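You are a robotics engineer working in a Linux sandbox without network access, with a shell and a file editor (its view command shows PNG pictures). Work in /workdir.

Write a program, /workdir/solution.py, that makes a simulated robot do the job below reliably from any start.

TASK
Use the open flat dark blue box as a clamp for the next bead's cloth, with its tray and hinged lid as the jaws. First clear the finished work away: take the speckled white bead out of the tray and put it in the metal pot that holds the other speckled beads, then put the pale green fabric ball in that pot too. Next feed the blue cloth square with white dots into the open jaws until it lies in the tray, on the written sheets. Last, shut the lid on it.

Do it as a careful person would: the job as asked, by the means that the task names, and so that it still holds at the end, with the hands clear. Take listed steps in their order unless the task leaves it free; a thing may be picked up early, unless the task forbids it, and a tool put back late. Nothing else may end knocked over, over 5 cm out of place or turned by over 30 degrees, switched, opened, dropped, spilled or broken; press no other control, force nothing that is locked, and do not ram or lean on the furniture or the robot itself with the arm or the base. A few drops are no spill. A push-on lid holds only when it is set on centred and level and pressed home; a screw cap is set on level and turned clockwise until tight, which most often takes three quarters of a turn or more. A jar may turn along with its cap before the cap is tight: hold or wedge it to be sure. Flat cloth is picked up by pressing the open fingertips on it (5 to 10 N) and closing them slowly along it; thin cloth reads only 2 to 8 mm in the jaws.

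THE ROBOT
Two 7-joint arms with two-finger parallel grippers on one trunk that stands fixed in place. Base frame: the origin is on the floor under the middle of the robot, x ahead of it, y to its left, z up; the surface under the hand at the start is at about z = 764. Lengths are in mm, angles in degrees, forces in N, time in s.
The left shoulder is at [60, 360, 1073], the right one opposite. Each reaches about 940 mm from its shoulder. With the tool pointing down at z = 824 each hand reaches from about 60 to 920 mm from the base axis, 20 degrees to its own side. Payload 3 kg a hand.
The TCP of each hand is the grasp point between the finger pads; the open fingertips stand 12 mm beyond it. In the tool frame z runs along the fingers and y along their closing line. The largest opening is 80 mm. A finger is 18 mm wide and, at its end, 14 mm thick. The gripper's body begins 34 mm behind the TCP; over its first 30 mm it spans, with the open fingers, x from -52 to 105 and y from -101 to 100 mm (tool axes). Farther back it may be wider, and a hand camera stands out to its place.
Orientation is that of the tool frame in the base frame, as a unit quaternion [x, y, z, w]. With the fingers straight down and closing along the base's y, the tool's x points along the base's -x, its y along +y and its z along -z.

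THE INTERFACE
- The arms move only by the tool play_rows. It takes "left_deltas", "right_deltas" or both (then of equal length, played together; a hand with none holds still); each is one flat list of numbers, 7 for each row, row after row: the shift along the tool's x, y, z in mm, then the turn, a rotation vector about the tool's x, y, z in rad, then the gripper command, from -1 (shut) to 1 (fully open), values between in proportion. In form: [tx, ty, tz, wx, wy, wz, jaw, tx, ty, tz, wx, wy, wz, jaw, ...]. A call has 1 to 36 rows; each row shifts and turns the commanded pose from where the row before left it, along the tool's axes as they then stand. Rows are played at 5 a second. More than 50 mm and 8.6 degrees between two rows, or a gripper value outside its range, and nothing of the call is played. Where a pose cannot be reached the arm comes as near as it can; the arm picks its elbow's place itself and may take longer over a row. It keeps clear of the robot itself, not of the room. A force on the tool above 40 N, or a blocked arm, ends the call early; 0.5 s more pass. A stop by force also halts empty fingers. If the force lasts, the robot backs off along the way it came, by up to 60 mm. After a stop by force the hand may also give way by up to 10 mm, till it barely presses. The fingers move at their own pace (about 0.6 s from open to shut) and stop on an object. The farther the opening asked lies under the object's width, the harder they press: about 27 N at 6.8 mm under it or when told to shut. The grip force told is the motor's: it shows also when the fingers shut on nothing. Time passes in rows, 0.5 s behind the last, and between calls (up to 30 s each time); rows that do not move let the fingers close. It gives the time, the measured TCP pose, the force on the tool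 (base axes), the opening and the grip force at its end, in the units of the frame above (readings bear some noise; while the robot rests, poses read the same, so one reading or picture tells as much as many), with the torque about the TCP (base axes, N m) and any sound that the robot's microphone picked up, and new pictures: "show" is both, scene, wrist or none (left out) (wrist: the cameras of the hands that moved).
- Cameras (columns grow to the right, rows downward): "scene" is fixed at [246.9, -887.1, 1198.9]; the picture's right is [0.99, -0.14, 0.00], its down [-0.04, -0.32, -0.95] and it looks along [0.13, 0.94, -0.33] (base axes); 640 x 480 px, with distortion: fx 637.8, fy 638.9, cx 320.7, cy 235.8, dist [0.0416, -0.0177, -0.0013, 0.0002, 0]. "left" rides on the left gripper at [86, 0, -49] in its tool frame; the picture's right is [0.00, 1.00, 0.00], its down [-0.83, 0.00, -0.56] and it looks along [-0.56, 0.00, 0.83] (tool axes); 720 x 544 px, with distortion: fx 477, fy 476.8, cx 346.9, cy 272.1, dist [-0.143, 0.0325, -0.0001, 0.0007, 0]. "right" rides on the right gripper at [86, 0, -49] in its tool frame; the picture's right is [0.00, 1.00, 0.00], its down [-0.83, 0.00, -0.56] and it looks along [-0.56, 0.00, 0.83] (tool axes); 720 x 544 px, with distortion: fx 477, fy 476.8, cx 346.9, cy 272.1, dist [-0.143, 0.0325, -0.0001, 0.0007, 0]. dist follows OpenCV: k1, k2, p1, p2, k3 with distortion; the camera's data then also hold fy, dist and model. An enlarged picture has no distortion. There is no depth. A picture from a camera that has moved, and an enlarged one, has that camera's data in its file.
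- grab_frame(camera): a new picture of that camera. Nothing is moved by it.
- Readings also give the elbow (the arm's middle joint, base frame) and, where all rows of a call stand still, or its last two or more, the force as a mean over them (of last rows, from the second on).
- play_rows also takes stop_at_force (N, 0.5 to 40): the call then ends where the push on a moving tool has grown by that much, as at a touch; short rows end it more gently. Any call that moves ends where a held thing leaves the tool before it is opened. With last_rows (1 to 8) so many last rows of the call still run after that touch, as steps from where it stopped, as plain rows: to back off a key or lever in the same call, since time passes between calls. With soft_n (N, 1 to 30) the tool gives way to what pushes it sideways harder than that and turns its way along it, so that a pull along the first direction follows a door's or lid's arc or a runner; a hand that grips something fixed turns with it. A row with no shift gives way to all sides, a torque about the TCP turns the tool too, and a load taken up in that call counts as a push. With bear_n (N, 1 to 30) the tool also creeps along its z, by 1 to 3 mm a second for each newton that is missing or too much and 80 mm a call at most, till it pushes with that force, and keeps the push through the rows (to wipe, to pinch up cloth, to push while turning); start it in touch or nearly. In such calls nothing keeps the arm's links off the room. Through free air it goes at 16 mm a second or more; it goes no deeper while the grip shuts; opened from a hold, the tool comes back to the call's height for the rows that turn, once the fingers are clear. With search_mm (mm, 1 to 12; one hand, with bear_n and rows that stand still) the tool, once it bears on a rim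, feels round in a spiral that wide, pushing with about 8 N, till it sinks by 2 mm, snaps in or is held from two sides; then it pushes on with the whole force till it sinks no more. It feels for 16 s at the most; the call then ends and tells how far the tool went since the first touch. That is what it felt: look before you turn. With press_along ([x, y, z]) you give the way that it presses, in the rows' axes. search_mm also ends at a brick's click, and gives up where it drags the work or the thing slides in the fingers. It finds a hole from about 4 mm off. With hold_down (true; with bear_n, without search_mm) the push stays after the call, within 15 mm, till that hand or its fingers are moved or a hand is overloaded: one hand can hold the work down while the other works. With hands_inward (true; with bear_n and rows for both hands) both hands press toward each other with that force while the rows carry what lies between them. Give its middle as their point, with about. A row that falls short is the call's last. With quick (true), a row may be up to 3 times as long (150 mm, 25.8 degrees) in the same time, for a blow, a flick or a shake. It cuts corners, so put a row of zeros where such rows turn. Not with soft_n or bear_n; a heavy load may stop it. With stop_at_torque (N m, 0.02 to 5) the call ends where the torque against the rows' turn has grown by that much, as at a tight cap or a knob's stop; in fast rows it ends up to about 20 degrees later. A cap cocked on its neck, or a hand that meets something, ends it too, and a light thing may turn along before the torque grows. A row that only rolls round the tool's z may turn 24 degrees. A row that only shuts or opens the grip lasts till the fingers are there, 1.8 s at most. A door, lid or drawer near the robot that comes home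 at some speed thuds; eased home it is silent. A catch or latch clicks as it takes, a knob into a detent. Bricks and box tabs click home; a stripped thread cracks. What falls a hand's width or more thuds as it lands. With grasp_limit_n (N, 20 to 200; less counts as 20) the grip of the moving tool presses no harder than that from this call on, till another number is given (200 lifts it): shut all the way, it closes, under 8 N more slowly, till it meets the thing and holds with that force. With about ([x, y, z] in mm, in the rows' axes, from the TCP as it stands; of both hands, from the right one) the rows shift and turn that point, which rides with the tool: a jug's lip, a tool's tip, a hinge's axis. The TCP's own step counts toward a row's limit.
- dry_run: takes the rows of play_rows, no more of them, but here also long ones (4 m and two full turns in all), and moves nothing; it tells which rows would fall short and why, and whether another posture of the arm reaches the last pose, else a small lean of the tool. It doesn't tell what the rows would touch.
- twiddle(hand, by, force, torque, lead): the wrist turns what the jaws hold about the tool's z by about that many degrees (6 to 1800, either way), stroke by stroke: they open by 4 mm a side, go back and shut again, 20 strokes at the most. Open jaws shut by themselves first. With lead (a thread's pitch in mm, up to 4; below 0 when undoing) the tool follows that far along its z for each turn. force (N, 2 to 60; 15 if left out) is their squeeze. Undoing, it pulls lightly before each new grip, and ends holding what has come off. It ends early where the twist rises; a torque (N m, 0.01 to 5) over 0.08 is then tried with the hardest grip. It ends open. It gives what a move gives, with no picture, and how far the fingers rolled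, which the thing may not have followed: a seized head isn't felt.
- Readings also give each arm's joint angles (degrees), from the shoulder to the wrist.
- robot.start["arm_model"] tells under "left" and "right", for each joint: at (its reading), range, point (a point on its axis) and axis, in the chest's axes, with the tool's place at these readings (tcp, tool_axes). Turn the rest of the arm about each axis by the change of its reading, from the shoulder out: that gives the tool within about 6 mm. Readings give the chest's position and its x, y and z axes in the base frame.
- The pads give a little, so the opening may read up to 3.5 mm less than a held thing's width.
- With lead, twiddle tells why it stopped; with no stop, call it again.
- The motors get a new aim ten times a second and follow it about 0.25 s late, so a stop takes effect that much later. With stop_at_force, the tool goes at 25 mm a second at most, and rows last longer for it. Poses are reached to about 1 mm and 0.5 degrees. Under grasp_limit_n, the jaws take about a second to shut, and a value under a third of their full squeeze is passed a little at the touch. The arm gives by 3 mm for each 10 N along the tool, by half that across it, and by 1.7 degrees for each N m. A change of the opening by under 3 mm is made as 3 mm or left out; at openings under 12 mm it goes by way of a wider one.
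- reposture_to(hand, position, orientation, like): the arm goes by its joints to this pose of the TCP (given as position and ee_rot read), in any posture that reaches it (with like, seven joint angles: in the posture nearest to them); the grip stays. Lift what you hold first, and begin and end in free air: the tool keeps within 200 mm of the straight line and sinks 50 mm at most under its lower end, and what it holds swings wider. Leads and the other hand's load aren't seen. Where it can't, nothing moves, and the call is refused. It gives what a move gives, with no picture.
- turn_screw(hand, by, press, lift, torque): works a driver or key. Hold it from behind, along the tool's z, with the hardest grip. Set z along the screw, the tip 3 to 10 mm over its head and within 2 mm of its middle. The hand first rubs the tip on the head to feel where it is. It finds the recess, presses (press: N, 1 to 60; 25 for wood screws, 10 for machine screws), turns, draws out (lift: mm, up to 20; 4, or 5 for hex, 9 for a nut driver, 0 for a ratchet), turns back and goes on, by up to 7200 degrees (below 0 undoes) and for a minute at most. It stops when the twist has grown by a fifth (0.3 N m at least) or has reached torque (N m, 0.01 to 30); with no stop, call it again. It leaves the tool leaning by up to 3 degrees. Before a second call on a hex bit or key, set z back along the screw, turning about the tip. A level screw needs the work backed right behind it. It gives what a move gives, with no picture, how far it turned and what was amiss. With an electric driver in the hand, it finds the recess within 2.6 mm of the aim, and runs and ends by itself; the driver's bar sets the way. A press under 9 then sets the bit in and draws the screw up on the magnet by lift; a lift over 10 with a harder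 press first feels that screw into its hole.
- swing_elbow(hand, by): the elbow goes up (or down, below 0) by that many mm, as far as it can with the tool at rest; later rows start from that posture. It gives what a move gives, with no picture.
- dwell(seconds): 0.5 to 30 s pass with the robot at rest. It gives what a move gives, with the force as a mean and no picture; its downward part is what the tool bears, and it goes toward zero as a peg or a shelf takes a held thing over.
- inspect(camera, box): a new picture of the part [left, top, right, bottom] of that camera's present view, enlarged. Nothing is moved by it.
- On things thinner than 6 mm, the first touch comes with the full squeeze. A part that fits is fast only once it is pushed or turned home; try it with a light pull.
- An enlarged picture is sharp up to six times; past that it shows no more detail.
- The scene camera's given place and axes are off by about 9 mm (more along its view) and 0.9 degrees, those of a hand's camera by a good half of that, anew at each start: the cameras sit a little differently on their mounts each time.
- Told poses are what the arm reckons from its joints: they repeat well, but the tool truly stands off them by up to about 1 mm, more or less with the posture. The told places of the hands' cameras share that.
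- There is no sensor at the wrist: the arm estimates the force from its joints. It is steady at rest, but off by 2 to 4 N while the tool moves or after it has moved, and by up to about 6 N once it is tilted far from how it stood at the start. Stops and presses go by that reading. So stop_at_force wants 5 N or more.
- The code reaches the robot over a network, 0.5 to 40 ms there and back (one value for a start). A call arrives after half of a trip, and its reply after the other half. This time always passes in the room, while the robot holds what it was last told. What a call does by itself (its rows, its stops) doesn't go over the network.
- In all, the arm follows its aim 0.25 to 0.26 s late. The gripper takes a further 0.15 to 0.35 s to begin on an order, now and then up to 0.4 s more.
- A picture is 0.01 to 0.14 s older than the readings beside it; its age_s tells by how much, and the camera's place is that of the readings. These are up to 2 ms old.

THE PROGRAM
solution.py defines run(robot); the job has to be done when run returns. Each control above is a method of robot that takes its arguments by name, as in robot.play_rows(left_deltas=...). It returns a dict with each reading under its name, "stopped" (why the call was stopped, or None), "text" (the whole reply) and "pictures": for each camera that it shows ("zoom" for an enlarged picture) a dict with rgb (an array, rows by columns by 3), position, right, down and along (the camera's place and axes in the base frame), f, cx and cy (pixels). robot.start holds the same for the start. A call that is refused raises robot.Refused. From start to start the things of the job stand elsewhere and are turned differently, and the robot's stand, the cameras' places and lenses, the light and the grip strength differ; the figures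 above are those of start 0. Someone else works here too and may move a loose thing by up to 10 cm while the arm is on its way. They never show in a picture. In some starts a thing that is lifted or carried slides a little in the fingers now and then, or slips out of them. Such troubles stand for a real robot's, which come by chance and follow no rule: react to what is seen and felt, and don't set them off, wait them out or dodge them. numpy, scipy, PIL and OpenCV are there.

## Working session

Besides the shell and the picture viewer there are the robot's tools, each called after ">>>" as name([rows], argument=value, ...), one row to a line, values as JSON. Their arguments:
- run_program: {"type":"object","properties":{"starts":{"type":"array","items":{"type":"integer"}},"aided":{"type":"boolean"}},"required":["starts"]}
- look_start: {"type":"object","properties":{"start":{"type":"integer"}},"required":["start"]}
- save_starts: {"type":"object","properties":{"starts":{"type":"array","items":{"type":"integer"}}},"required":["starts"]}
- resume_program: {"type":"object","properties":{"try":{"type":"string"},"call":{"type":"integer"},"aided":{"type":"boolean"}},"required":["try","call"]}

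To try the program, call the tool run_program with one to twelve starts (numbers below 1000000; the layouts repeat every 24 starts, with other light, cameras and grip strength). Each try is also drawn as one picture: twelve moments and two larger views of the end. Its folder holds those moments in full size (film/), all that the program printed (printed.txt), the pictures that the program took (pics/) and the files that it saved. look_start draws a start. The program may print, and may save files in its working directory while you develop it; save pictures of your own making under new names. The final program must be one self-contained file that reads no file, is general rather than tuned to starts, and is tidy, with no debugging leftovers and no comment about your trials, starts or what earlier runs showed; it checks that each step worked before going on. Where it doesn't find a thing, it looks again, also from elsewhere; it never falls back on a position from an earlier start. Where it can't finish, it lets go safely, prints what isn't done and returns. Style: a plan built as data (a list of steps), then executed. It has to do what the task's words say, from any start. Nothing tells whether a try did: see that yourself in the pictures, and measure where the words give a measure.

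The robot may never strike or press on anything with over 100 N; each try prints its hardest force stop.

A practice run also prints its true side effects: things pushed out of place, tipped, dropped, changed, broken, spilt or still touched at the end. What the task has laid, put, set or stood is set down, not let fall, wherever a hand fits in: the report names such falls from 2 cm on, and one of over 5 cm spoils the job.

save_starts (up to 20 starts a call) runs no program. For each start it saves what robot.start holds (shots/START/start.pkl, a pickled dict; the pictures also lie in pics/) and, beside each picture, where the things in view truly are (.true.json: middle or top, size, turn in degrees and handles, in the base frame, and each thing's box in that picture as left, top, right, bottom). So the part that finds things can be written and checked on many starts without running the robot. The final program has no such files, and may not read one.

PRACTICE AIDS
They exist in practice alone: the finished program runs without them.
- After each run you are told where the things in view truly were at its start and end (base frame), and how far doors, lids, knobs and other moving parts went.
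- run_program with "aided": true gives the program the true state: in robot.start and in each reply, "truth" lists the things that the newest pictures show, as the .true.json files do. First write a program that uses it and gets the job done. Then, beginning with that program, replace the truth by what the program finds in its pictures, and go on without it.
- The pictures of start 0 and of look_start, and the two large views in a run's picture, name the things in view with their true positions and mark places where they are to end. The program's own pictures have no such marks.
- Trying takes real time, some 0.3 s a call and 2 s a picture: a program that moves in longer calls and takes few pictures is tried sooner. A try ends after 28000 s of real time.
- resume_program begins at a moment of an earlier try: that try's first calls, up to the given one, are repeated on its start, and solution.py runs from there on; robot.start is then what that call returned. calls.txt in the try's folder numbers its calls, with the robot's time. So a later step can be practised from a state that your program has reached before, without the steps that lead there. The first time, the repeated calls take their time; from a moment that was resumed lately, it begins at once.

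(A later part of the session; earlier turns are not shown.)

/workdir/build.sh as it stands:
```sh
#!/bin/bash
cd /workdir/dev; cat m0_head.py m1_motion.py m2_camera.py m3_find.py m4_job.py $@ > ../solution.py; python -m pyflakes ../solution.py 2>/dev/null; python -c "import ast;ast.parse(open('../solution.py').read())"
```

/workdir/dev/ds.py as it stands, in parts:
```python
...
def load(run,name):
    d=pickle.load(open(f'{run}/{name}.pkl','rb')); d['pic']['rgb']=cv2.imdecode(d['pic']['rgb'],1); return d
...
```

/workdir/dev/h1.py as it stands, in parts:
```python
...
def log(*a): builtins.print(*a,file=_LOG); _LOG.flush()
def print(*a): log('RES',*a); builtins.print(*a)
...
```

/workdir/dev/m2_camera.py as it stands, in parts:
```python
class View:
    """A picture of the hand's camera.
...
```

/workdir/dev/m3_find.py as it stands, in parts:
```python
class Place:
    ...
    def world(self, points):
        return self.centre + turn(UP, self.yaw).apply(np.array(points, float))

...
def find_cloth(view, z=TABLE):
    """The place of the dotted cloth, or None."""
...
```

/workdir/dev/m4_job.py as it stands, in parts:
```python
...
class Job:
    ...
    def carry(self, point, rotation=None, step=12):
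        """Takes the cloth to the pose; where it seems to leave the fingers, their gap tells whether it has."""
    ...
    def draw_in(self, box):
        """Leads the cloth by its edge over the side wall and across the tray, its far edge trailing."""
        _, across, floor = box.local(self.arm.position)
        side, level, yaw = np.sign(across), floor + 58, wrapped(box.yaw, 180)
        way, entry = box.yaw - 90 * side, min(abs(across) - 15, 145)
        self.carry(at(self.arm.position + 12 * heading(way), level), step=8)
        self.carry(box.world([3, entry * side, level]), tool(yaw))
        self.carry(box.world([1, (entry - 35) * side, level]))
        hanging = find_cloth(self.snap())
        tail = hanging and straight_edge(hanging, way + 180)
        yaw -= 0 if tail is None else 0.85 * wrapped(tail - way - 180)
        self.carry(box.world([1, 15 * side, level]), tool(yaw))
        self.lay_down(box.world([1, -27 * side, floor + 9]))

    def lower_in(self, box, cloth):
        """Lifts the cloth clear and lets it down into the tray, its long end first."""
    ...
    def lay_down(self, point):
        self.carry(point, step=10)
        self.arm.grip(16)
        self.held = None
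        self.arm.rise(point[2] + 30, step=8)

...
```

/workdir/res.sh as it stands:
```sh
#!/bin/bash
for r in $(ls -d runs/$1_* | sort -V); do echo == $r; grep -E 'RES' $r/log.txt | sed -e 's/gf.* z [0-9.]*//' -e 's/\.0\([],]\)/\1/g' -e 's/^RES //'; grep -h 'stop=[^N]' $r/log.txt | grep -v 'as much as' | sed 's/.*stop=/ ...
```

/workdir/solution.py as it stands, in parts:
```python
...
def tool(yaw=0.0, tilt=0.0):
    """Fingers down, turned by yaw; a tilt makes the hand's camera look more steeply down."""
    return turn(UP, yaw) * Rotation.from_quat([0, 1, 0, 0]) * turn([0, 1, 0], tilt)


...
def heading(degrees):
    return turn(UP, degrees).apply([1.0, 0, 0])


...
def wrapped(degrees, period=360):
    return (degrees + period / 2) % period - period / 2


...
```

>>> run_program(starts=[67,115,139,12], aided=true)

```text
start 67: the program ran to its end; ended at 158 s after 93 calls; force stops 0; side effects: none; picture: runs/037_start67/film.png
truly, at the start (base frame, mm): finished fabric bead middle [388.0, 191.0, 777.0], turned -91.0 degrees; pot of finished beads middle [303.0, -257.0, 790.0], turned -79.0 degrees; fabric ball middle [655.0, 80.0, 781.0], turned -90.0 degrees; patchwork square middle [370.0, 440.0, 760.0], its own corners [[311.0, 491.0, 760.0], [319.0, 381.0, 760.0], [429.0, 389.0, 760.0], [421.0, 499.0, 760.0]], 100% lying open; flat box for recipe sheets middle [410.0, 220.0, 766.0], turned -90.0 degrees; lid of the recipe box middle [502.0, 220.0, 837.0], turned to 110.0 degrees (shut 0.0, open 110.0); bail of the small aluminium pot middle [775.0, -106.0, 828.0], turned to -0.0 degrees (shut 0.0, open 165.0); threaded needle middle [654.0, 72.0, 787.0], turned 83.0 degrees; small aluminium pot middle [771.0, -55.0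, 796.0], turned -85.0 degrees; fabric scrap middle [680.0, -26.0, 766.0], its own corners [[677.0, -21.0, 766.0], [675.0, -31.0, 766.0], [682.0, -34.0, 766.0], [685.0, -20.0, 767.0]], 100% lying open; fabric scrap middle [685.0, -31.0, 766.0], its own corners [[683.0, -27.0, 767.0], [681.0, -35.0, 766.0], [687.0, -36.0, 766.0], [689.0, -27.0, 766.0]], 100% lying open; fabric scrap middle [681.0, -19.0, 766.0], its own corners [[677.0, -18.0, 766.0], [677.0, -22.0, 766.0], [686.0, -20.0, 766.0], [682.0, -15.0, 766.0]], 100% lying open; leather thimble middle [666.0, 25.0, 772.0], turned -82.0 degrees; fabric scrap middle [688.0, -14.0, 766.0], its own corners [[685.0, -10.0, 766.0], [685.0, -19.0, 766.0], [690.0, -18.0, 766.0], [692.0, -9.0, 766.0]], 100% lying open; fabric scrap middle [698.0, -36.0, 766.0], its own corners [[692.0, -31.0, 766.0], [699.0, -40.0, 766.0], [702.0, -41.0, 766.0], [700.0, -33.0, 766.0]], 100% lying open; fabric scrap middle [695.0, -24.0, 766.0], its own corners [[686.0, -19.0, 767.0], [684.0, -28.0, 766.0], [703.0, -29.0, 766.0], [709.0, -20.0, 766.0]], 100% lying open
truly, at the end (base frame, mm): finished fabric bead middle [321.0, -266.0, 790.0], turned -58.0 degrees; pot of finished beads middle [303.0, -257.0, 790.0], turned -79.0 degrees; fabric ball middle [289.0, -265.0, 800.0], turned -173.0 degrees; patchwork square middle [412.0, 219.0, 766.0], its own corners [[357.0, 272.0, 765.0], [370.0, 165.0, 765.0], [458.0, 173.0, 765.0], [467.0, 269.0, 765.0]], 90% lying open; flat box for recipe sheets middle [410.0, 220.0, 766.0], turned -90.0 degrees; lid of the recipe box middle [409.0, 220.0, 773.0], turned to -0.0 degrees (shut 0.0, open 110.0); recipe sheet middle [410.0, 219.0, 764.0], its own corners [[351.0, 283.0, 764.0],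 [354.0, 153.0, 764.0], [469.0, 156.0, 764.0], [466.0, 286.0, 764.0]], 100% lying open; recipe sheet middle [410.0, 219.0, 764.0], its own corners [[353.0, 285.0, 764.0], [352.0, 155.0, 764.0], [467.0, 154.0, 764.0], [468.0, 284.0, 764.0]], 100% lying open; frosted craft mat middle [685.0, 150.0, 765.0], turned -90.0 degrees; stray fabric scrap middle [634.0, 41.0, 766.0], its own corners [[628.0, 55.0, 766.0], [627.0, 33.0, 766.0], [639.0, 32.0, 766.0], [640.0, 43.0, 766.0]], 100% lying open; stray fabric scrap middle [710.0, 126.0, 766.0], its own corners [[699.0, 131.0, 766.0], [696.0, 125.0, 766.0], [728.0, 120.0, 766.0], [717.0, 129.0, 766.0]], 100% lying open; leather thimble middle [666.0, 25.0, 772.0], turned -82.0 degrees; long darning needle middle [762.0, 299.0, 817.0], turned 56.0 degrees; thread spool middle [757.0, 169.0, 791.0], turned 134.0 degrees; stray fabric scrap middle [733.0, 59.0, 766.0], its own corners [[727.0, 60.0, 766.0], [732.0, 54.0, 766.0], [739.0, 57.0, 767.0], [736.0, 67.0, 766.0]], 100% lying open; fabric scrap middle [702.0, 13.0, 766.0], its own corners [[699.0, 20.0, 766.0], [698.0, 8.0, 766.0], [708.0, 10.0, 766.0], [708.0, 10.0, 766.0]], 100% lying open
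truly, parts that move: lid of the recipe box turns from 0 (shut) to 110 (open) degrees: 110 at the start, -0 to 110 on the way, -0 at the end; bail of the small aluminium pot turns from 0 (shut) to 165 (open) degrees: -0 at the start, -0 to -0 on the way, -0 at the end; bail of the pot of finished beads turns from 0 (shut) to 165 (open) degrees: -0 at the start, -0 to -0 on the way, -0 at the end; top drawer of the notions chest slides from 0 (shut) to 140 (open) mm: 0 at the start, 0 to 0 on the way, 0 at the end; sewing box lid turns from 0 (shut) to 93 (open) degrees: -0 at the start, -0 to -0 on the way, -0 at the end; second drawer of the notions chest slides from 0 (shut) to 140 (open) mm: 0 at the start, 0 to 0 on the way, 0 at the end; third drawer of the notions chest slides from 0 (shut) to 140 (open) mm: 0 at the start, 0 to 0 on the way, 0 at the end; craft scale tare button slides from 0 (shut) to 2 (open) mm: -0 at the start, -0 to -0 on the way, -0 at the end
The job is done.

start 115: the program ran to its end; ended at 156 s after 91 calls; force stops 0; side effects: none; picture: runs/037_start115/film.png
truly, at the start (base frame, mm): finished fabric bead middle [388.0, 191.0, 777.0], turned -91.0 degrees; pot of finished beads middle [303.0, -257.0, 790.0], turned -79.0 degrees; fabric ball middle [655.0, 80.0, 781.0], turned -90.0 degrees; patchwork square middle [370.0, 440.0, 760.0], its own corners [[311.0, 491.0, 760.0], [319.0, 381.0, 760.0], [429.0, 389.0, 760.0], [421.0, 499.0, 760.0]], 100% lying open; flat box for recipe sheets middle [410.0, 220.0, 766.0], turned -90.0 degrees; lid of the recipe box middle [502.0, 220.0, 837.0], turned to 110.0 degrees (shut 0.0, open 110.0); stray fabric scrap middle [634.0, 41.0, 766.0], its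 own corners [[628.0, 55.0, 766.0], [627.0, 33.0, 766.0], [639.0, 32.0, 766.0], [640.0, 43.0, 766.0]], 100% lying open; leather thimble middle [666.0, 25.0, 772.0], turned -82.0 degrees; fabric scrap middle [681.0, -19.0, 766.0], its own corners [[677.0, -18.0, 766.0], [677.0, -22.0, 766.0], [686.0, -20.0, 766.0], [682.0, -15.0, 766.0]], 100% lying open; fabric scrap middle [680.0, -26.0, 766.0], its own corners [[677.0, -21.0, 766.0], [675.0, -31.0, 766.0], [682.0, -34.0, 766.0], [685.0, -20.0, 767.0]], 100% lying open; fabric scrap middle [688.0, -14.0, 766.0], its own corners [[685.0, -10.0, 766.0], [685.0, -19.0, 766.0], [690.0, -18.0, 766.0], [692.0, -9.0, 766.0]], 100% lying open; fabric scrap middle [685.0, -31.0, 766.0], its own corners [[683.0, -27.0, 767.0], [681.0, -35.0, 766.0], [687.0, -36.0, 766.0], [689.0, -27.0, 766.0]], 100% lying open; fabric scrap middle [695.0, -24.0, 766.0], its own corners [[686.0, -19.0, 767.0], [684.0, -28.0, 766.0], [703.0, -29.0, 766.0], [709.0, -20.0, 766.0]], 100% lying open; fabric scrap middle [698.0, -8.0, 766.0], its own corners [[693.0, -7.0, 766.0], [693.0, -13.0, 766.0], [703.0, -12.0, 766.0], [702.0, -2.0, 766.0]], 100% lying open; fabric scrap middle [702.0, 13.0, 766.0], its own corners [[699.0, 20.0, 766.0], [698.0, 8.0, 766.0], [708.0, 10.0, 766.0], [708.0, 10.0, 766.0]], 100% lying open; fabric scrap middle [699.0, -16.0, 766.0], its own corners [[690.0, -11.0, 766.0], [687.0, -21.0, 766.0], [710.0, -22.0, 766.0], [710.0, -11.0, 766.0]], 100% lying open
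truly, at the end (base frame, mm): finished fabric bead middle [285.0, -268.0, 790.0], turned -105.0 degrees; pot of finished beads middle [303.0, -257.0, 790.0], turned -79.0 degrees; fabric ball middle [316.0, -263.0, 801.0], turned -141.0 degrees; patchwork square middle [408.0, 229.0, 766.0], its own corners [[386.0, 282.0, 765.0], [436.0, 187.0, 765.0], [456.0, 188.0, 766.0], [421.0, 290.0, 766.0]], 61% lying open; flat box for recipe sheets middle [410.0, 219.0, 766.0], turned -90.0 degrees; lid of the recipe box middle [408.0, 219.0, 773.0], turned to -0.0 degrees (shut 0.0, open 110.0); recipe sheet middle [410.0, 217.0, 764.0], its own corners [[350.0, 280.0, 764.0], [355.0, 150.0, 764.0], [470.0, 154.0, 764.0], [465.0, 284.0, 764.0]], 100% lying open; recipe sheet middle [410.0, 218.0, 764.0], its own corners [[353.0, 283.0, 764.0], [352.0, 153.0, 764.0], [467.0, 153.0, 764.0], [468.0, 283.0, 764.0]], 100% lying open; frosted craft mat middle [685.0, 150.0, 765.0], turned -90.0 degrees; stray fabric scrap middle [634.0, 41.0, 766.0], its own corners [[628.0, 55.0, 766.0], [627.0, 33.0, 766.0], [639.0, 32.0, 766.0], [640.0, 43.0, 766.0]], 100% lying open; stray fabric scrap middle [710.0, 126.0, 766.0], its own corners [[699.0, 131.0, 766.0], [696.0, 125.0, 766.0], [728.0, 120.0, 766.0], [717.0, 129.0, 766.0]], 100% lying open; leather thimble middle [666.0, 25.0, 772.0], turned -82.0 degrees; thread spool middle [757.0, 169.0, 791.0], turned 134.0 degrees; stray fabric scrap middle [733.0, 59.0, 766.0], its own corners [[727.0, 60.0, 766.0], [732.0, 54.0, 766.0], [739.0, 57.0, 767.0], [736.0, 67.0, 766.0]], 100% lying open; fabric scrap middle [702.0, 13.0, 766.0], its own corners [[699.0, 20.0, 766.0], [698.0, 8.0, 766.0], [708.0, 10.0, 766.0], [708.0, 10.0,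 766.0]], 100% lying open; pincushion middle [775.0, 318.0, 788.0], turned -90.0 degrees
truly, parts that move: lid of the recipe box turns from 0 (shut) to 110 (open) degrees: 110 at the start, -0 to 110 on the way, -0 at the end; bail of the pot of finished beads turns from 0 (shut) to 165 (open) degrees: -0 at the start, -0 to -0 on the way, -0 at the end; top drawer of the notions chest slides from 0 (shut) to 140 (open) mm: 0 at the start, 0 to 0 on the way, 0 at the end; sewing box lid turns from 0 (shut) to 93 (open) degrees: -0 at the start, -0 to -0 on the way, -0 at the end; second drawer of the notions chest slides from 0 (shut) to 140 (open) mm: 0 at the start, 0 to 0 on the way, 0 at the end; third drawer of the notions chest slides from 0 (shut) to 140 (open) mm: 0 at the start, 0 to 0 on the way, 0 at the end; bail of the small aluminium pot turns from 0 (shut) to 165 (open) degrees: -0 at the start, -0 to -0 on the way, -0 at the end; craft scale tare button slides from 0 (shut) to 2 (open) mm: -0 at the start, -0 to -0 on the way, -0 at the end
The job is done.

start 139: the program ran to its end; ended at 151 s after 90 calls; force stops 0; side effects: none; picture: runs/037_start139/film.png
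truly, at the start (base frame, mm): finished fabric bead middle [388.0, 191.0, 777.0], turned -91.0 degrees; pot of finished beads middle [303.0, -257.0, 790.0], turned -79.0 degrees; fabric ball middle [655.0, 81.0, 781.0], turned -90.0 degrees; patchwork square middle [370.0, 440.0, 760.0], its own corners [[311.0, 491.0, 760.0], [319.0, 381.0, 760.0], [429.0, 389.0, 760.0], [421.0, 499.0, 760.0]], 100% lying open; flat box for recipe sheets middle [410.0, 220.0, 766.0], turned -90.0 degrees; lid of the recipe box middle [502.0, 220.0, 837.0], turned to 110.0 degrees (shut 0.0, open 110.0); recipe sheet middle [410.0, 220.0, 764.0], its own corners [[351.0, 284.0, 764.0], [354.0, 154.0, 764.0], [469.0, 156.0, 764.0], [466.0, 286.0, 764.0]], 100% lying open; recipe sheet middle [410.0, 220.0, 764.0], its own corners [[354.0, 286.0, 764.0], [351.0, 156.0, 764.0], [466.0, 154.0, 764.0], [469.0, 284.0, 764.0]], 100% lying open; bail of the small aluminium pot middle [775.0, -106.0, 828.0], turned to -0.0 degrees (shut 0.0, open 165.0); leather thimble middle [666.0, 25.0, 772.0], turned -82.0 degrees; fabric scrap middle [680.0, -26.0, 766.0], its own corners [[677.0, -21.0, 766.0], [675.0, -31.0, 766.0], [682.0, -34.0, 766.0], [685.0, -20.0, 767.0]], 100% lying open; small aluminium pot middle [771.0, -55.0, 796.0], turned -85.0 degrees; fabric scrap middle [681.0, -19.0, 766.0], its own corners [[677.0, -18.0, 766.0], [677.0, -22.0, 766.0], [686.0, -19.0, 766.0], [682.0, -15.0, 766.0]], 100% lying open; fabric scrap middle [685.0, -31.0, 766.0], its own corners [[683.0, -27.0, 767.0], [681.0, -35.0, 766.0], [687.0, -36.0, 766.0], [689.0, -27.0, 766.0]], 100% lying open; fabric scrap middle [688.0, -14.0, 766.0], its own corners [[685.0, -10.0, 766.0], [685.0, -19.0, 766.0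], [690.0, -18.0, 766.0], [692.0, -9.0, 766.0]], 100% lying open; fabric scrap middle [695.0, -24.0, 766.0], its own corners [[686.0, -19.0, 767.0], [684.0, -28.0, 766.0], [703.0, -29.0, 766.0], [709.0, -20.0, 766.0]], 100% lying open
truly, at the end (base frame, mm): finished fabric bead middle [283.0, -268.0, 789.0], turned -109.0 degrees; pot of finished beads middle [299.0, -260.0, 790.0], turned -78.0 degrees; fabric ball middle [314.0, -250.0, 801.0], turned -157.0 degrees; patchwork square middle [408.0, 219.0, 766.0], its own corners [[348.0, 263.0, 765.0], [380.0, 162.0, 765.0], [463.0, 183.0, 765.0], [455.0, 276.0, 765.0]], 89% lying open; flat box for recipe sheets middle [410.0, 220.0, 766.0], turned -90.0 degrees; lid of the recipe box middle [409.0, 220.0, 773.0], turned to -0.0 degrees (shut 0.0, open 110.0); recipe sheet middle [410.0, 220.0, 764.0], its own corners [[351.0, 284.0, 764.0], [354.0, 154.0, 764.0], [469.0, 156.0, 764.0], [466.0, 286.0, 764.0]], 100% lying open; recipe sheet middle [410.0, 220.0, 764.0], its own corners [[354.0, 286.0, 764.0], [351.0, 156.0, 764.0], [466.0, 154.0, 764.0], [469.0, 284.0, 764.0]], 100% lying open; frosted craft mat middle [685.0, 151.0, 765.0], turned -90.0 degrees; stray fabric scrap middle [710.0, 126.0, 766.0], its own corners [[699.0, 131.0, 766.0], [696.0, 125.0, 766.0], [728.0, 120.0, 766.0], [717.0, 130.0, 766.0]], 100% lying open; leather thimble middle [666.0, 25.0, 772.0], turned -82.0 degrees; long darning needle middle [762.0, 299.0, 817.0], turned 56.0 degrees; thread spool middle [757.0, 169.0, 791.0], turned 134.0 degrees; stray fabric scrap middle [733.0, 59.0, 766.0], its own corners [[727.0, 61.0, 766.0], [732.0, 54.0, 766.0], [739.0, 57.0, 767.0], [735.0, 67.0, 766.0]], 100% lying open; pincushion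 middle [775.0, 318.0, 788.0], turned -90.0 degrees; fabric scrap middle [702.0, 13.0, 766.0], its own corners [[699.0, 20.0, 766.0], [698.0, 8.0, 766.0], [708.0, 10.0, 766.0], [708.0, 10.0, 766.0]], 100% lying open
truly, parts that move: lid of the recipe box turns from 0 (shut) to 110 (open) degrees: 110 at the start, -0 to 110 on the way, -0 at the end; bail of the small aluminium pot turns from 0 (shut) to 165 (open) degrees: -0 at the start, -0 to -0 on the way, -0 at the end; bail of the pot of finished beads turns from 0 (shut) to 165 (open) degrees: -0 at the start, -0 to -0 on the way, -0 at the end; sewing box lid turns from 0 (shut) to 93 (open) degrees: -0 at the start, -0 to -0 on the way, -0 at the end; second drawer of the notions chest slides from 0 (shut) to 140 (open) mm: 0 at the start, 0 to 0 on the way, 0 at the end; third drawer of the notions chest slides from 0 (shut) to 140 (open) mm: 0 at the start, 0 to 0 on the way, 0 at the end; top drawer of the notions chest slides from 0 (shut) to 140 (open) mm: 0 at the start, 0 to 0 on the way, 0 at the end; bottom drawer of the notions chest slides from 0 (shut) to 140 (open) mm: 0 at the start, 0 to 0 on the way, 0 at the end
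The job is done.

start 12: the program ran to its end; ended at 141 s after 78 calls; force stops 0; side effects: none; picture: runs/037_start12/film.png
truly, at the start (base frame, mm): finished fabric bead middle [388.0, 141.0, 777.0], turned -91.0 degrees; pot of finished beads middle [289.0, -91.0, 790.0], turned -135.0 degrees; fabric ball middle [655.0, 31.0, 781.0], turned -90.0 degrees; patchwork square middle [370.0, 390.0, 760.0], its own corners [[311.0, 441.0, 760.0], [319.0, 331.0, 760.0], [429.0, 339.0, 760.0], [421.0, 449.0, 760.0]], 100% lying open; flat box for recipe sheets middle [410.0, 170.0, 766.0], turned -90.0 degrees; lid of the recipe box middle [502.0, 170.0, 837.0], turned to 110.0 degrees (shut 0.0, open 110.0); recipe sheet middle [410.0, 170.0, 764.0], its own corners [[351.0, 234.0, 764.0], [354.0, 104.0, 764.0], [469.0, 106.0, 764.0], [466.0, 236.0, 764.0]], 100% lying open; recipe sheet middle [410.0, 170.0, 764.0], its own corners [[354.0, 236.0, 764.0], [351.0, 106.0, 764.0], [466.0, 104.0, 764.0], [469.0, 234.0, 764.0]], 100% lying open; stray fabric scrap middle [634.0, -9.0, 766.0], its own corners [[628.0, 5.0, 766.0], [627.0, -17.0, 766.0], [639.0, -18.0, 766.0], [640.0, -7.0, 766.0]], 100% lying open; leather thimble middle [666.0, -25.0, 772.0], turned -82.0 degrees; bail of the pot of finished beads middle [253.0, -127.0, 822.0], turned to -0.0 degrees (shut 0.0, open 165.0); finished fabric bead middle [273.0, -67.0, 777.0], turned 125.0 degrees; fabric scrap middle [681.0, -69.0, 766.0], its own corners [[677.0, -68.0, 766.0], [677.0, -72.0, 766.0], [686.0, -69.0, 766.0], [682.0, -65.0, 766.0]], 100% lying open; fabric scrap middle [680.0, -76.0, 766.0], its own corners [[677.0, -71.0, 766.0], [675.0, -81.0, 766.0], [682.0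, -84.0, 766.0], [685.0, -70.0, 767.0]], 100% lying open; long darning needle middle [762.0, 249.0, 817.0], turned 56.0 degrees; fabric scrap middle [688.0, -64.0, 766.0], its own corners [[685.0, -60.0, 766.0], [685.0, -69.0, 766.0], [690.0, -68.0, 766.0], [692.0, -59.0, 766.0]], 100% lying open
truly, at the end (base frame, mm): finished fabric bead middle [273.0, -100.0, 789.0], turned -50.0 degrees; pot of finished beads middle [289.0, -91.0, 790.0], turned -135.0 degrees; fabric ball middle [303.0, -81.0, 801.0], turned -130.0 degrees; patchwork square middle [412.0, 175.0, 766.0], its own corners [[354.0, 222.0, 765.0], [376.0, 124.0, 765.0], [456.0, 121.0, 765.0], [464.0, 228.0, 765.0]], 87% lying open; flat box for recipe sheets middle [410.0, 170.0, 766.0], turned -90.0 degrees; lid of the recipe box middle [409.0, 170.0, 773.0], turned to -0.0 degrees (shut 0.0, open 110.0); recipe sheet middle [410.0, 169.0, 764.0], its own corners [[352.0, 233.0, 764.0], [354.0, 103.0, 764.0], [469.0, 105.0, 764.0], [467.0, 235.0, 764.0]], 100% lying open; recipe sheet middle [410.0, 170.0, 764.0], its own corners [[354.0, 236.0, 764.0], [352.0, 106.0, 764.0], [467.0, 104.0, 764.0], [469.0, 234.0, 764.0]], 100% lying open; frosted craft mat middle [684.0, 100.0, 765.0], turned -90.0 degrees; stray fabric scrap middle [634.0, -9.0, 766.0], its own corners [[628.0, 5.0, 766.0], [627.0, -17.0, 766.0], [639.0, -18.0, 766.0], [640.0, -7.0, 766.0]], 100% lying open; stray fabric scrap middle [710.0, 76.0, 766.0], its own corners [[699.0, 81.0, 766.0], [696.0, 75.0, 766.0], [728.0, 70.0, 766.0], [717.0, 80.0, 766.0]], 100% lying open; leather thimble middle [666.0, -25.0, 772.0], turned -82.0 degrees; long darning needle middle [762.0, 249.0, 817.0], turned 56.0 degrees; finished fabric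 bead middle [273.0, -67.0, 777.0], turned 125.0 degrees; thread spool middle [757.0, 119.0, 791.0], turned 134.0 degrees; pincushion middle [775.0, 268.0, 788.0], turned -90.0 degrees
truly, parts that move: lid of the recipe box turns from 0 (shut) to 110 (open) degrees: 110 at the start, -0 to 110 on the way, -0 at the end; bail of the pot of finished beads turns from 0 (shut) to 165 (open) degrees: -0 at the start, -0 to -0 on the way, -0 at the end; sewing box lid turns from 0 (shut) to 93 (open) degrees: -0 at the start, -0 to -0 on the way, -0 at the end; second drawer of the notions chest slides from 0 (shut) to 140 (open) mm: 0 at the start, 0 to 0 on the way, 0 at the end; bail of the small aluminium pot turns from 0 (shut) to 165 (open) degrees: -0 at the start, -0 to -0 on the way, -0 at the end; third drawer of the notions chest slides from 0 (shut) to 140 (open) mm: 0 at the start, 0 to 0 on the way, 0 at the end; top drawer of the notions chest slides from 0 (shut) to 140 (open) mm: 0 at the start, 0 to 0 on the way, 0 at the end; craft scale tare button slides from 0 (shut) to 2 (open) mm: -0 at the start, -0 to -0 on the way, -0 at the end
The job is done.
```

```bash
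cd /workdir && ./res.sh 037; grep -m1 -A34 'found dotted cloth' runs/037_start115/log.txt | cut -c1-120; python - <<'E'
from PIL import Image, ImageDraw
import json,glob
W,H=480,363
im=Image.new('RGB',(W*4,H*4))
for r,s in enumerate((67,115,139,12)):
    fs=sorted(glob.glob(f'/workdir/runs/037_start{s}/pics/*_right.png'))[-7:-3]
    for i,f in enumerate(fs):
        a=Image.open(f).convert('RGB').resize((W,H))
        ImageDraw.Draw(a).text((4,4),f'{s} '+f[-13:],fill='yellow')
        im.paste(a,(i*W,r*H))
im.save('v/a.png')
E
```

```text
== runs/037_start12
pinch [373.9 348.8] 4 41 gap 1.6
tail 7.1
in tray True 0.73 [54.9 56. ] (0.88, 777.0)
lid felt at 786.3
The job is done.
== runs/037_start67
MOVED dotted cloth [367.6 394.7] 4.3 was [371.3 438.5]
pinch [370.9 350.6] 4 41 gap 1.7
tail 5.2
in tray True 0.77 [55.4 52.6] (0.91, 778.0)
lid felt at 786.2
The job is done.
== runs/037_start115
MOVED dotted cloth [369.3 390.1] 4.2 was [372.4 439.9]
pinch [372.4 347.9] 4 41 gap 1.3
tail None
in tray True 0.46 [47.5 70.3] (0.61, 777.0)
lid felt at 786.3
The job is done.
== runs/037_start139
MOVED dotted cloth [368.2 396.1] 4.1 was [370.7 441.5]
pinch [371.4 351.9] 4 41 gap 1.7
tail -2.9
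in tray True 0.73 [61.6 55. ] (0.86, 778.0)
lid felt at 786.3
The job is done.
found dotted cloth [372.4 439.9] 4.0 was [372.2 433.2]
46 t=90.4 _pp/move/travel r [364.6 389.8 840.4] gap 54.6 F [-0.5  0.8  0.4] stop=None
47 t=91.3 _pp/grip/await_fingers r [364.7 389.1 839.6] gap 30.0 F [ 0.4  1.2 -0.4] stop=None
48 t=92.2 _pp/grip/await_fingers r [364.7 389.1 839.5] gap 14.7 F [ 0.4  1.2 -0.4] stop=None
49 snap ['touch', 'slide', 'feed_cloth'] []
50 t=93.2 _pp/move/touch r [373.  408.5 789.7] gap 14.7 F [0.6 0.5 1.1] stop=None
51 t=95.7 _pp/feel/touch r [372.4 408.4 775.5] gap 13.7 F [-0.1  0.8  0.5] stop=stopped in row 10 (right hand): the forc
52 t=96.8 _pp/grip/slide r [372.6 408.3 775.4] gap 13.7 F [-1.   1.3  5.3] stop=None
53 t=99.1 _pp/slide/feed_cloth r [369.1 361.6 775.4] gap 13.7 F [-0.1  2.8  7.2] stop=None
54 t=100.2 _pp/move/rise r [369.8 360.  815.4] gap 13.7 F [ 0.4  1.4 -0.3] stop=None
55 t=102.2 _pp/move/travel r [348.2 375.3 959.9] gap 79.6 F [ 0.7  1.2 -0.5] stop=None
56 snap ['look_at', 'find', '_f'] []
57 t=105.2 _pp/move/travel r [299.  392.6 960.4] gap 79.6 F [ 0.5  0.7 -0.3] stop=None
58 snap ['look_at', 'find', '_f'] []
RES MOVED dotted cloth [369.3 390.1] 4.2 was [372.4 439.9]
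59 t=107.3 _pp/move/travel r [373.  349.  841.4] gap 40.5 F [ 0.6  0.7 -0.2] stop=None
60 snap ['touch', 'pinch', '_p'] []
61 t=108.3 _pp/move/touch r [372.5 347.6 787.6] gap 40.5 F [-1.2  0.3 -0.5] stop=None
62 t=110.9 _pp/feel/touch r [372.7 347.7 773.3] gap 40.5 F [0.6 0.9 0.8] stop=stopped in row 10 (right hand): the force 
63 t=112.4 _pp/grip/pinch r [373.1 349.3 772.9] gap 40.3 F [-2.7 -4.8 19.2] stop=None
64 t=113.7 _pp/grip/pinch r [372.7 351.8 773.4] gap 1.7 F [-1.8  2.2 17.7] stop=None
65 t=114.7 _pp/grip/pinch r [372.7 351.8 773.4] gap 1.5 F [-1.8  2.4 17.5] stop=None
66 t=115.8 _pp/pinch/_p r [372.1 347.7 773.7] gap 1.3 F [-0.6  0.9  2.9] stop=None
RES pinch [372.4 347.9] 4 41 gap 1.3
67 t=117.9 _pp/carry/draw_in r [372.5 335.3 831.3] gap 1.3 F [ 0.3 -0.9 -1. ] stop=None
68 t=119.2 _pp/carry/draw_in r [414.3 332.7 831.6] gap 1.3 F [ 0.2  1.2 -0.8] stop=None
69 t=120.3 _pp/carry/draw_in r [413.1 298.2 833.2] gap 1.3 F [1.2 0.1 0.1] stop=None
70 snap ['draw_in', 'feed_cloth', '_feed'] []
RES tail None
71 t=122.2 _pp/carry/draw_in r [412.1 231.2 830.6] gap 1.3 F [-0.7  0.2 -0.2] stop=None
72 t=124.1 _pp/carry/lay_down r [413.2 190.8 783.3] gap 1.3 F [ 0.8  0.  -0.3] stop=None
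73 t=125.4 _pp/grip/lay_down r [413.2 190.8 783.2] gap 16.4 F [ 0.8  0.  -0.3] stop=None
74 t=126.7 _pp/move/rise r [412.7 190.5 813. ] gap 16.4 F [ 0.2  0.8 -0.3] stop=None
75 t=128.8 _pp/move/travel r [453.5 217.  963.3] gap 80.0 F [0.3 0.2 0.4] stop=None
76 snap ['look_at', 'find', '_f'] []
```

View /workdir/v/a.png

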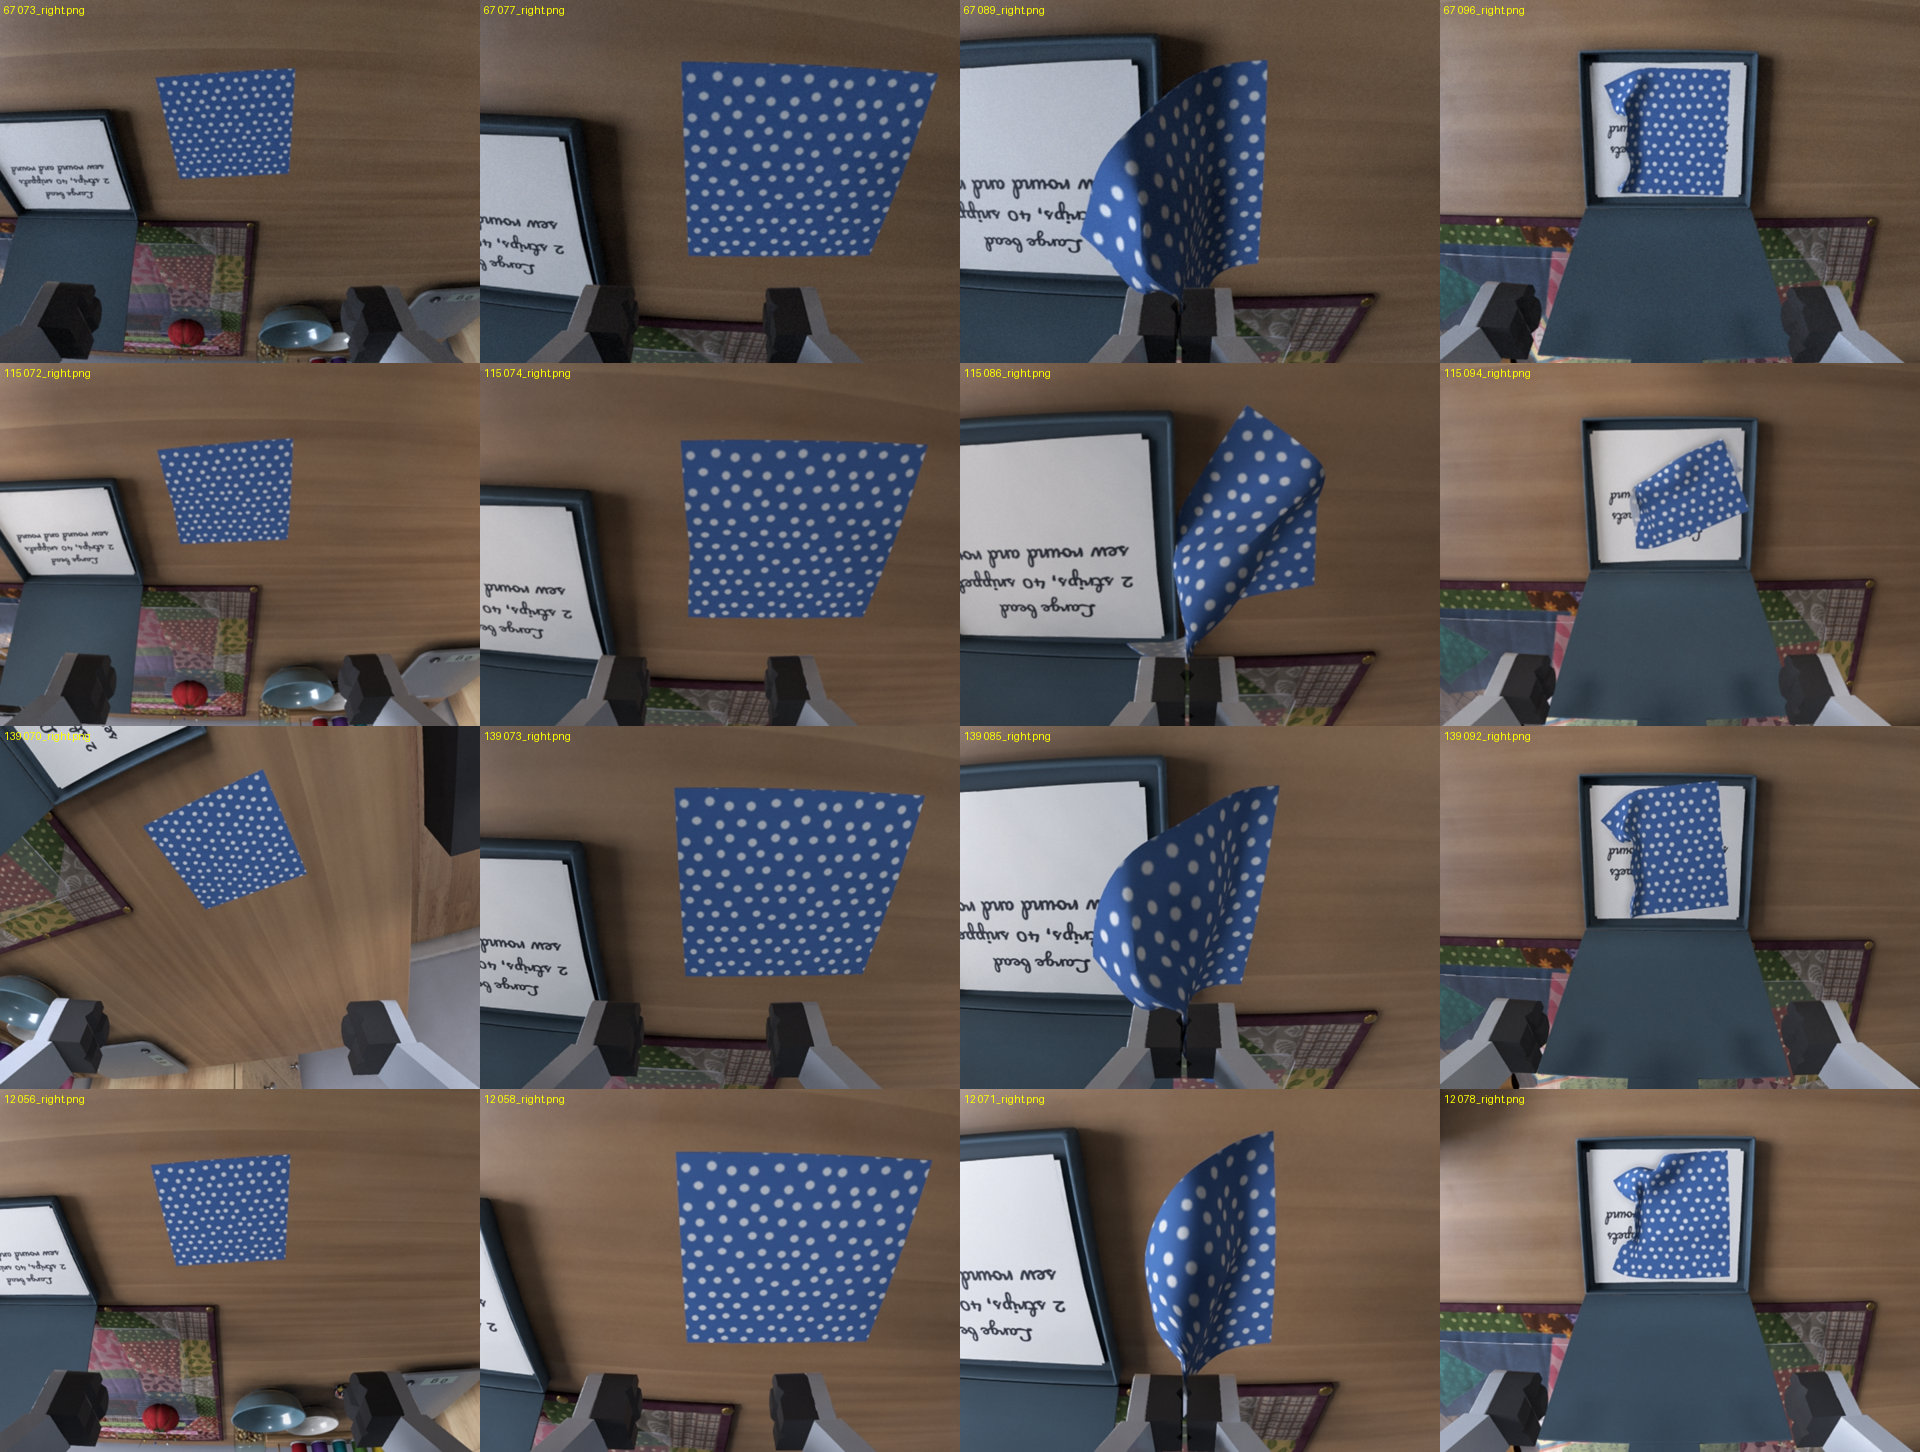

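```bash
cd /workdir/dev && cat > trail.py <<'E'
import glob,pickle,re,sys,warnings
src=''.join(open(f).read() for f in('m0_head.py','m1_motion.py','m2_camera.py','m3_find.py','m4_job.py'))
import types
m=types.ModuleType('sol'); sys.modules['sol']=m; exec(src,m.__dict__)
import numpy as np,cv2
for d in sorted(glob.glob('../runs/0[23][0-9]_start*')):
    if d[8:11]<'027': continue
    try: log=open(d+'/log.txt').read()
    except: continue
    for f in sorted(glob.glob(d+'/c*.pkl')):
        c=pickle.load(open(f,'rb'))
        if 'draw_in' not in c['stack']: continue
        p=c['pic']; p['rgb']=cv2.imdecode(p['rgb'],1)
        n=int(f[-7:-4])
        pos=re.search(r'^%d t=.*? r \[(.*?)\] gap ([0-9.]+)'%(n-1),log,re.M)
        P=np.array(pos.group(1).split(),float)
        v=m.View(p,c['mount'],np.ones(3)); h=m.find_cloth(v)
        after=log[pos.end():]
        t=re.search(r'RES tail (.*)',after); it=re.search(r'RES in tray (.*)',after)
        print(d[8:],'gap',pos.group(2),'trail',None if h is None else round(h.outline[:,1].max()-P[1]),'tail',t and t.group(1),it and it.group(1))
E
python trail.py
```

```text
027_start48 gap 1.7 trail 46 tail None True 0.66 [60.7 53. ] (0.82, 780.0)
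027_start49 gap 1.8 trail 40 tail 21.8 True 0.4 [52.4 67.9] (0.54, 776.0)
027_start50 gap 1.6 trail 52 tail None False 0.6 [ 63.7 106.2] (0.71, 787.0)
030_start100 gap 1.8 trail 44 tail 9.4 True 0.78 [59.8 53.5] (0.89, 780.0)
030_start105 gap 1.9 trail 36 tail 2.5 True 0.73 [53.5 55. ] (0.89, 778.0)
030_start97 gap 1.8 trail 42 tail None True 0.72 [57.1 53.9] (0.88, 778.0)
031_start120003 gap 1.8 trail 55 tail None True 0.62 [59.7 55.4] None
031_start240002 gap 1.7 trail 37 tail 3.3 True 0.78 [62.  56.6] None
031_start360005 gap 1.7 trail 43 tail 6.7 True 0.78 [55.5 54.4] None
031_start480006 gap 1.9 trail 39 tail None True 0.78 [59.  54.5] None
031_start4808 gap 1.7 trail 52 tail None True 0.77 [64.8 57.6] None
031_start840010 gap 1.7 trail 42 tail None True 0.78 [55.2 56. ] None
031_start960011 gap 1.7 trail 35 tail 2.0 True 0.77 [55.5 54.8] None
036_start19 gap 1.9 trail 41 tail 6.2 True 0.77 [53.8 53. ] (0.92, 778.0)
036_start43 gap 1.7 trail 36 tail 4.2 True 0.77 [54.4 54.6] (0.92, 778.0)
036_start67 gap 1.3 trail 66 tail None True 0.41 [46. 66.] (0.54, 789.0)
036_start91 gap 1.7 trail 35 tail -1.9 True 0.74 [59.2 54.6] (0.89, 778.0)
037_start115 gap 1.3 trail 65 tail None True 0.46 [47.5 70.3] (0.61, 777.0)
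037_start12 gap 1.6 trail 48 tail 7.1 True 0.73 [54.9 56. ] (0.88, 777.0)
037_start139 gap 1.7 trail 36 tail -2.9 True 0.73 [61.6 55. ] (0.86, 778.0)
037_start67 gap 1.7 trail 39 tail 5.2 True 0.77 [55.4 52.6] (0.91, 778.0)
```

```bash
cd /workdir && python - <<'E'
p='dev/m4_job.py'
s=open(p).read()
old='''        yaw -= 0 if tail is None else 0.85 * wrapped(tail - way - 180)
        self.carry(box.world([1, 15 * side, level]), tool(yaw))
        self.lay_down(box.world([1, -27 * side, floor + 9]))
'''
new='''        yaw -= 0 if tail is None else 0.85 * wrapped(tail - way - 180)
        trailing = np.max((self.arm.position - hanging.outline) @ heading(way)) if hanging else 0
        self.carry(box.world([1, 15 * side, level]), tool(yaw))
        self.lay_down(box.world([1, -np.clip(trailing - 25, 27, 39) * side, floor + 9]))
'''
assert old in s
s=s.replace(old,new)
open(p,'w').write(s)
E
./build.sh && diff dev/solution_v034.py solution.py; grep -n 'outline' dev/m3_find.py dev/m2_camera.py | head -20; awk 'length>120' solution.py | head; ls runs | sed 's/.*start//' | sort -n | uniq | tr '\n' ' '
```

```text
178a179,184
>     def await_fingers(self):
>         """Rests till the empty fingers stand at the opening asked."""
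>         for _ in range(4):
>             if abs(self.gap - self.jaw) > 3:
>                 self.grip(self.jaw)
> 
554a561
> HANDY = ((-20, 185), (-42, 174), (-58, 170))    # places for the cloth beside the box, in its frame, best first
739,742c746,752
<         arm, point = self.arm, self.spots(cloth)[0]
<         goal = box.world([-20, 185 * np.sign(box.local(cloth.centre)[1]), 0])
<         self.touch(cloth, point, arm.outward(point), 10)
<         arm.grip(10, 3, **arm.pressing(6))
---
>         arm, point, side = self.arm, self.spots(cloth)[0], np.sign(box.local(cloth.centre)[1])
>         for along, across in HANDY:
>             goal = box.world([along, across * side, 0])
>             if arm.at_ease(box.world([along, (across - 38) * side, TABLE + TIP]), tool()):
>                 break
>         self.touch(cloth, point, arm.outward(point), 14)
>         arm.grip(arm.jaw, 3, **arm.pressing(6))
781a792
>         arm.await_fingers()
826a838
>         trailing = np.max((self.arm.position - hanging.outline) @ heading(way)) if hanging else 0
828c840
<         self.lay_down(box.world([1, -27 * side, floor + 9]))
---
>         self.lay_down(box.world([1, -np.clip(trailing - 25, 27, 39) * side, floor + 9]))
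dev/m3_find.py:4:    """Where a thing is on the desk, how it is turned and how well it was seen; of the cloth, also its outline."""
dev/m3_find.py:6:    def __init__(self, x, y, yaw=0.0, score=0.0, outline=None):
dev/m3_find.py:7:        self.centre, self.yaw, self.score, self.outline = np.array([x, y, 0.0]), yaw, score, outline
dev/m3_find.py:17:        return cv2.contourArea(self.outline[:, :2].astype(np.float32)) > 0.7 * CLOTH_SIDE ** 2
dev/m3_find.py:20:        """How far the point lies inside the outline; below 0 outside it."""
dev/m3_find.py:21:        return cv2.pointPolygonTest(self.outline[:, :2].astype(np.float32), (float(point[0]), float(point[1])), True)
dev/m3_find.py:98:    """The (x, y, yaw) that lays the outline of the front and side walls on the edges in the picture."""
dev/m3_find.py:124:    outline = max(cv2.findContours(patch.astype(np.uint8), cv2.RETR_EXTERNAL, cv2.CHAIN_APPROX_NONE)[0], key=len)
dev/m3_find.py:125:    outline = chart.points(outline[:, 0])
dev/m3_find.py:126:    (x, y), _, yaw = cv2.minAreaRect(outline[:, :2].astype(np.float32))
dev/m3_find.py:127:    return Place(x, y, yaw, patch.mean(), outline)
dev/m3_find.py:136:    expected = cv2.fillPoly(np.zeros(chart.seen.shape, np.uint8), [np.int32(chart.cells(cloth.outline))], 1)
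dev/m3_find.py:144:    corners = cv2.approxPolyDP(cv2.convexHull(cloth.outline[:, :2].astype(np.float32)), 2, True)[:, 0]
0 1 2 3 4 5 6 8 10 12 13 14 15 16 17 18 19 20 21 22 23 25 27 28 32 35 43 48 49 50 51 52 55 67 75 80 81 91 96 97 99 100 104 105 115 123 139 147 168 1009 2018 3003 4808 5021 7015 40012 120003 240002 360005 480006 600006 720007 840010 960011 
```

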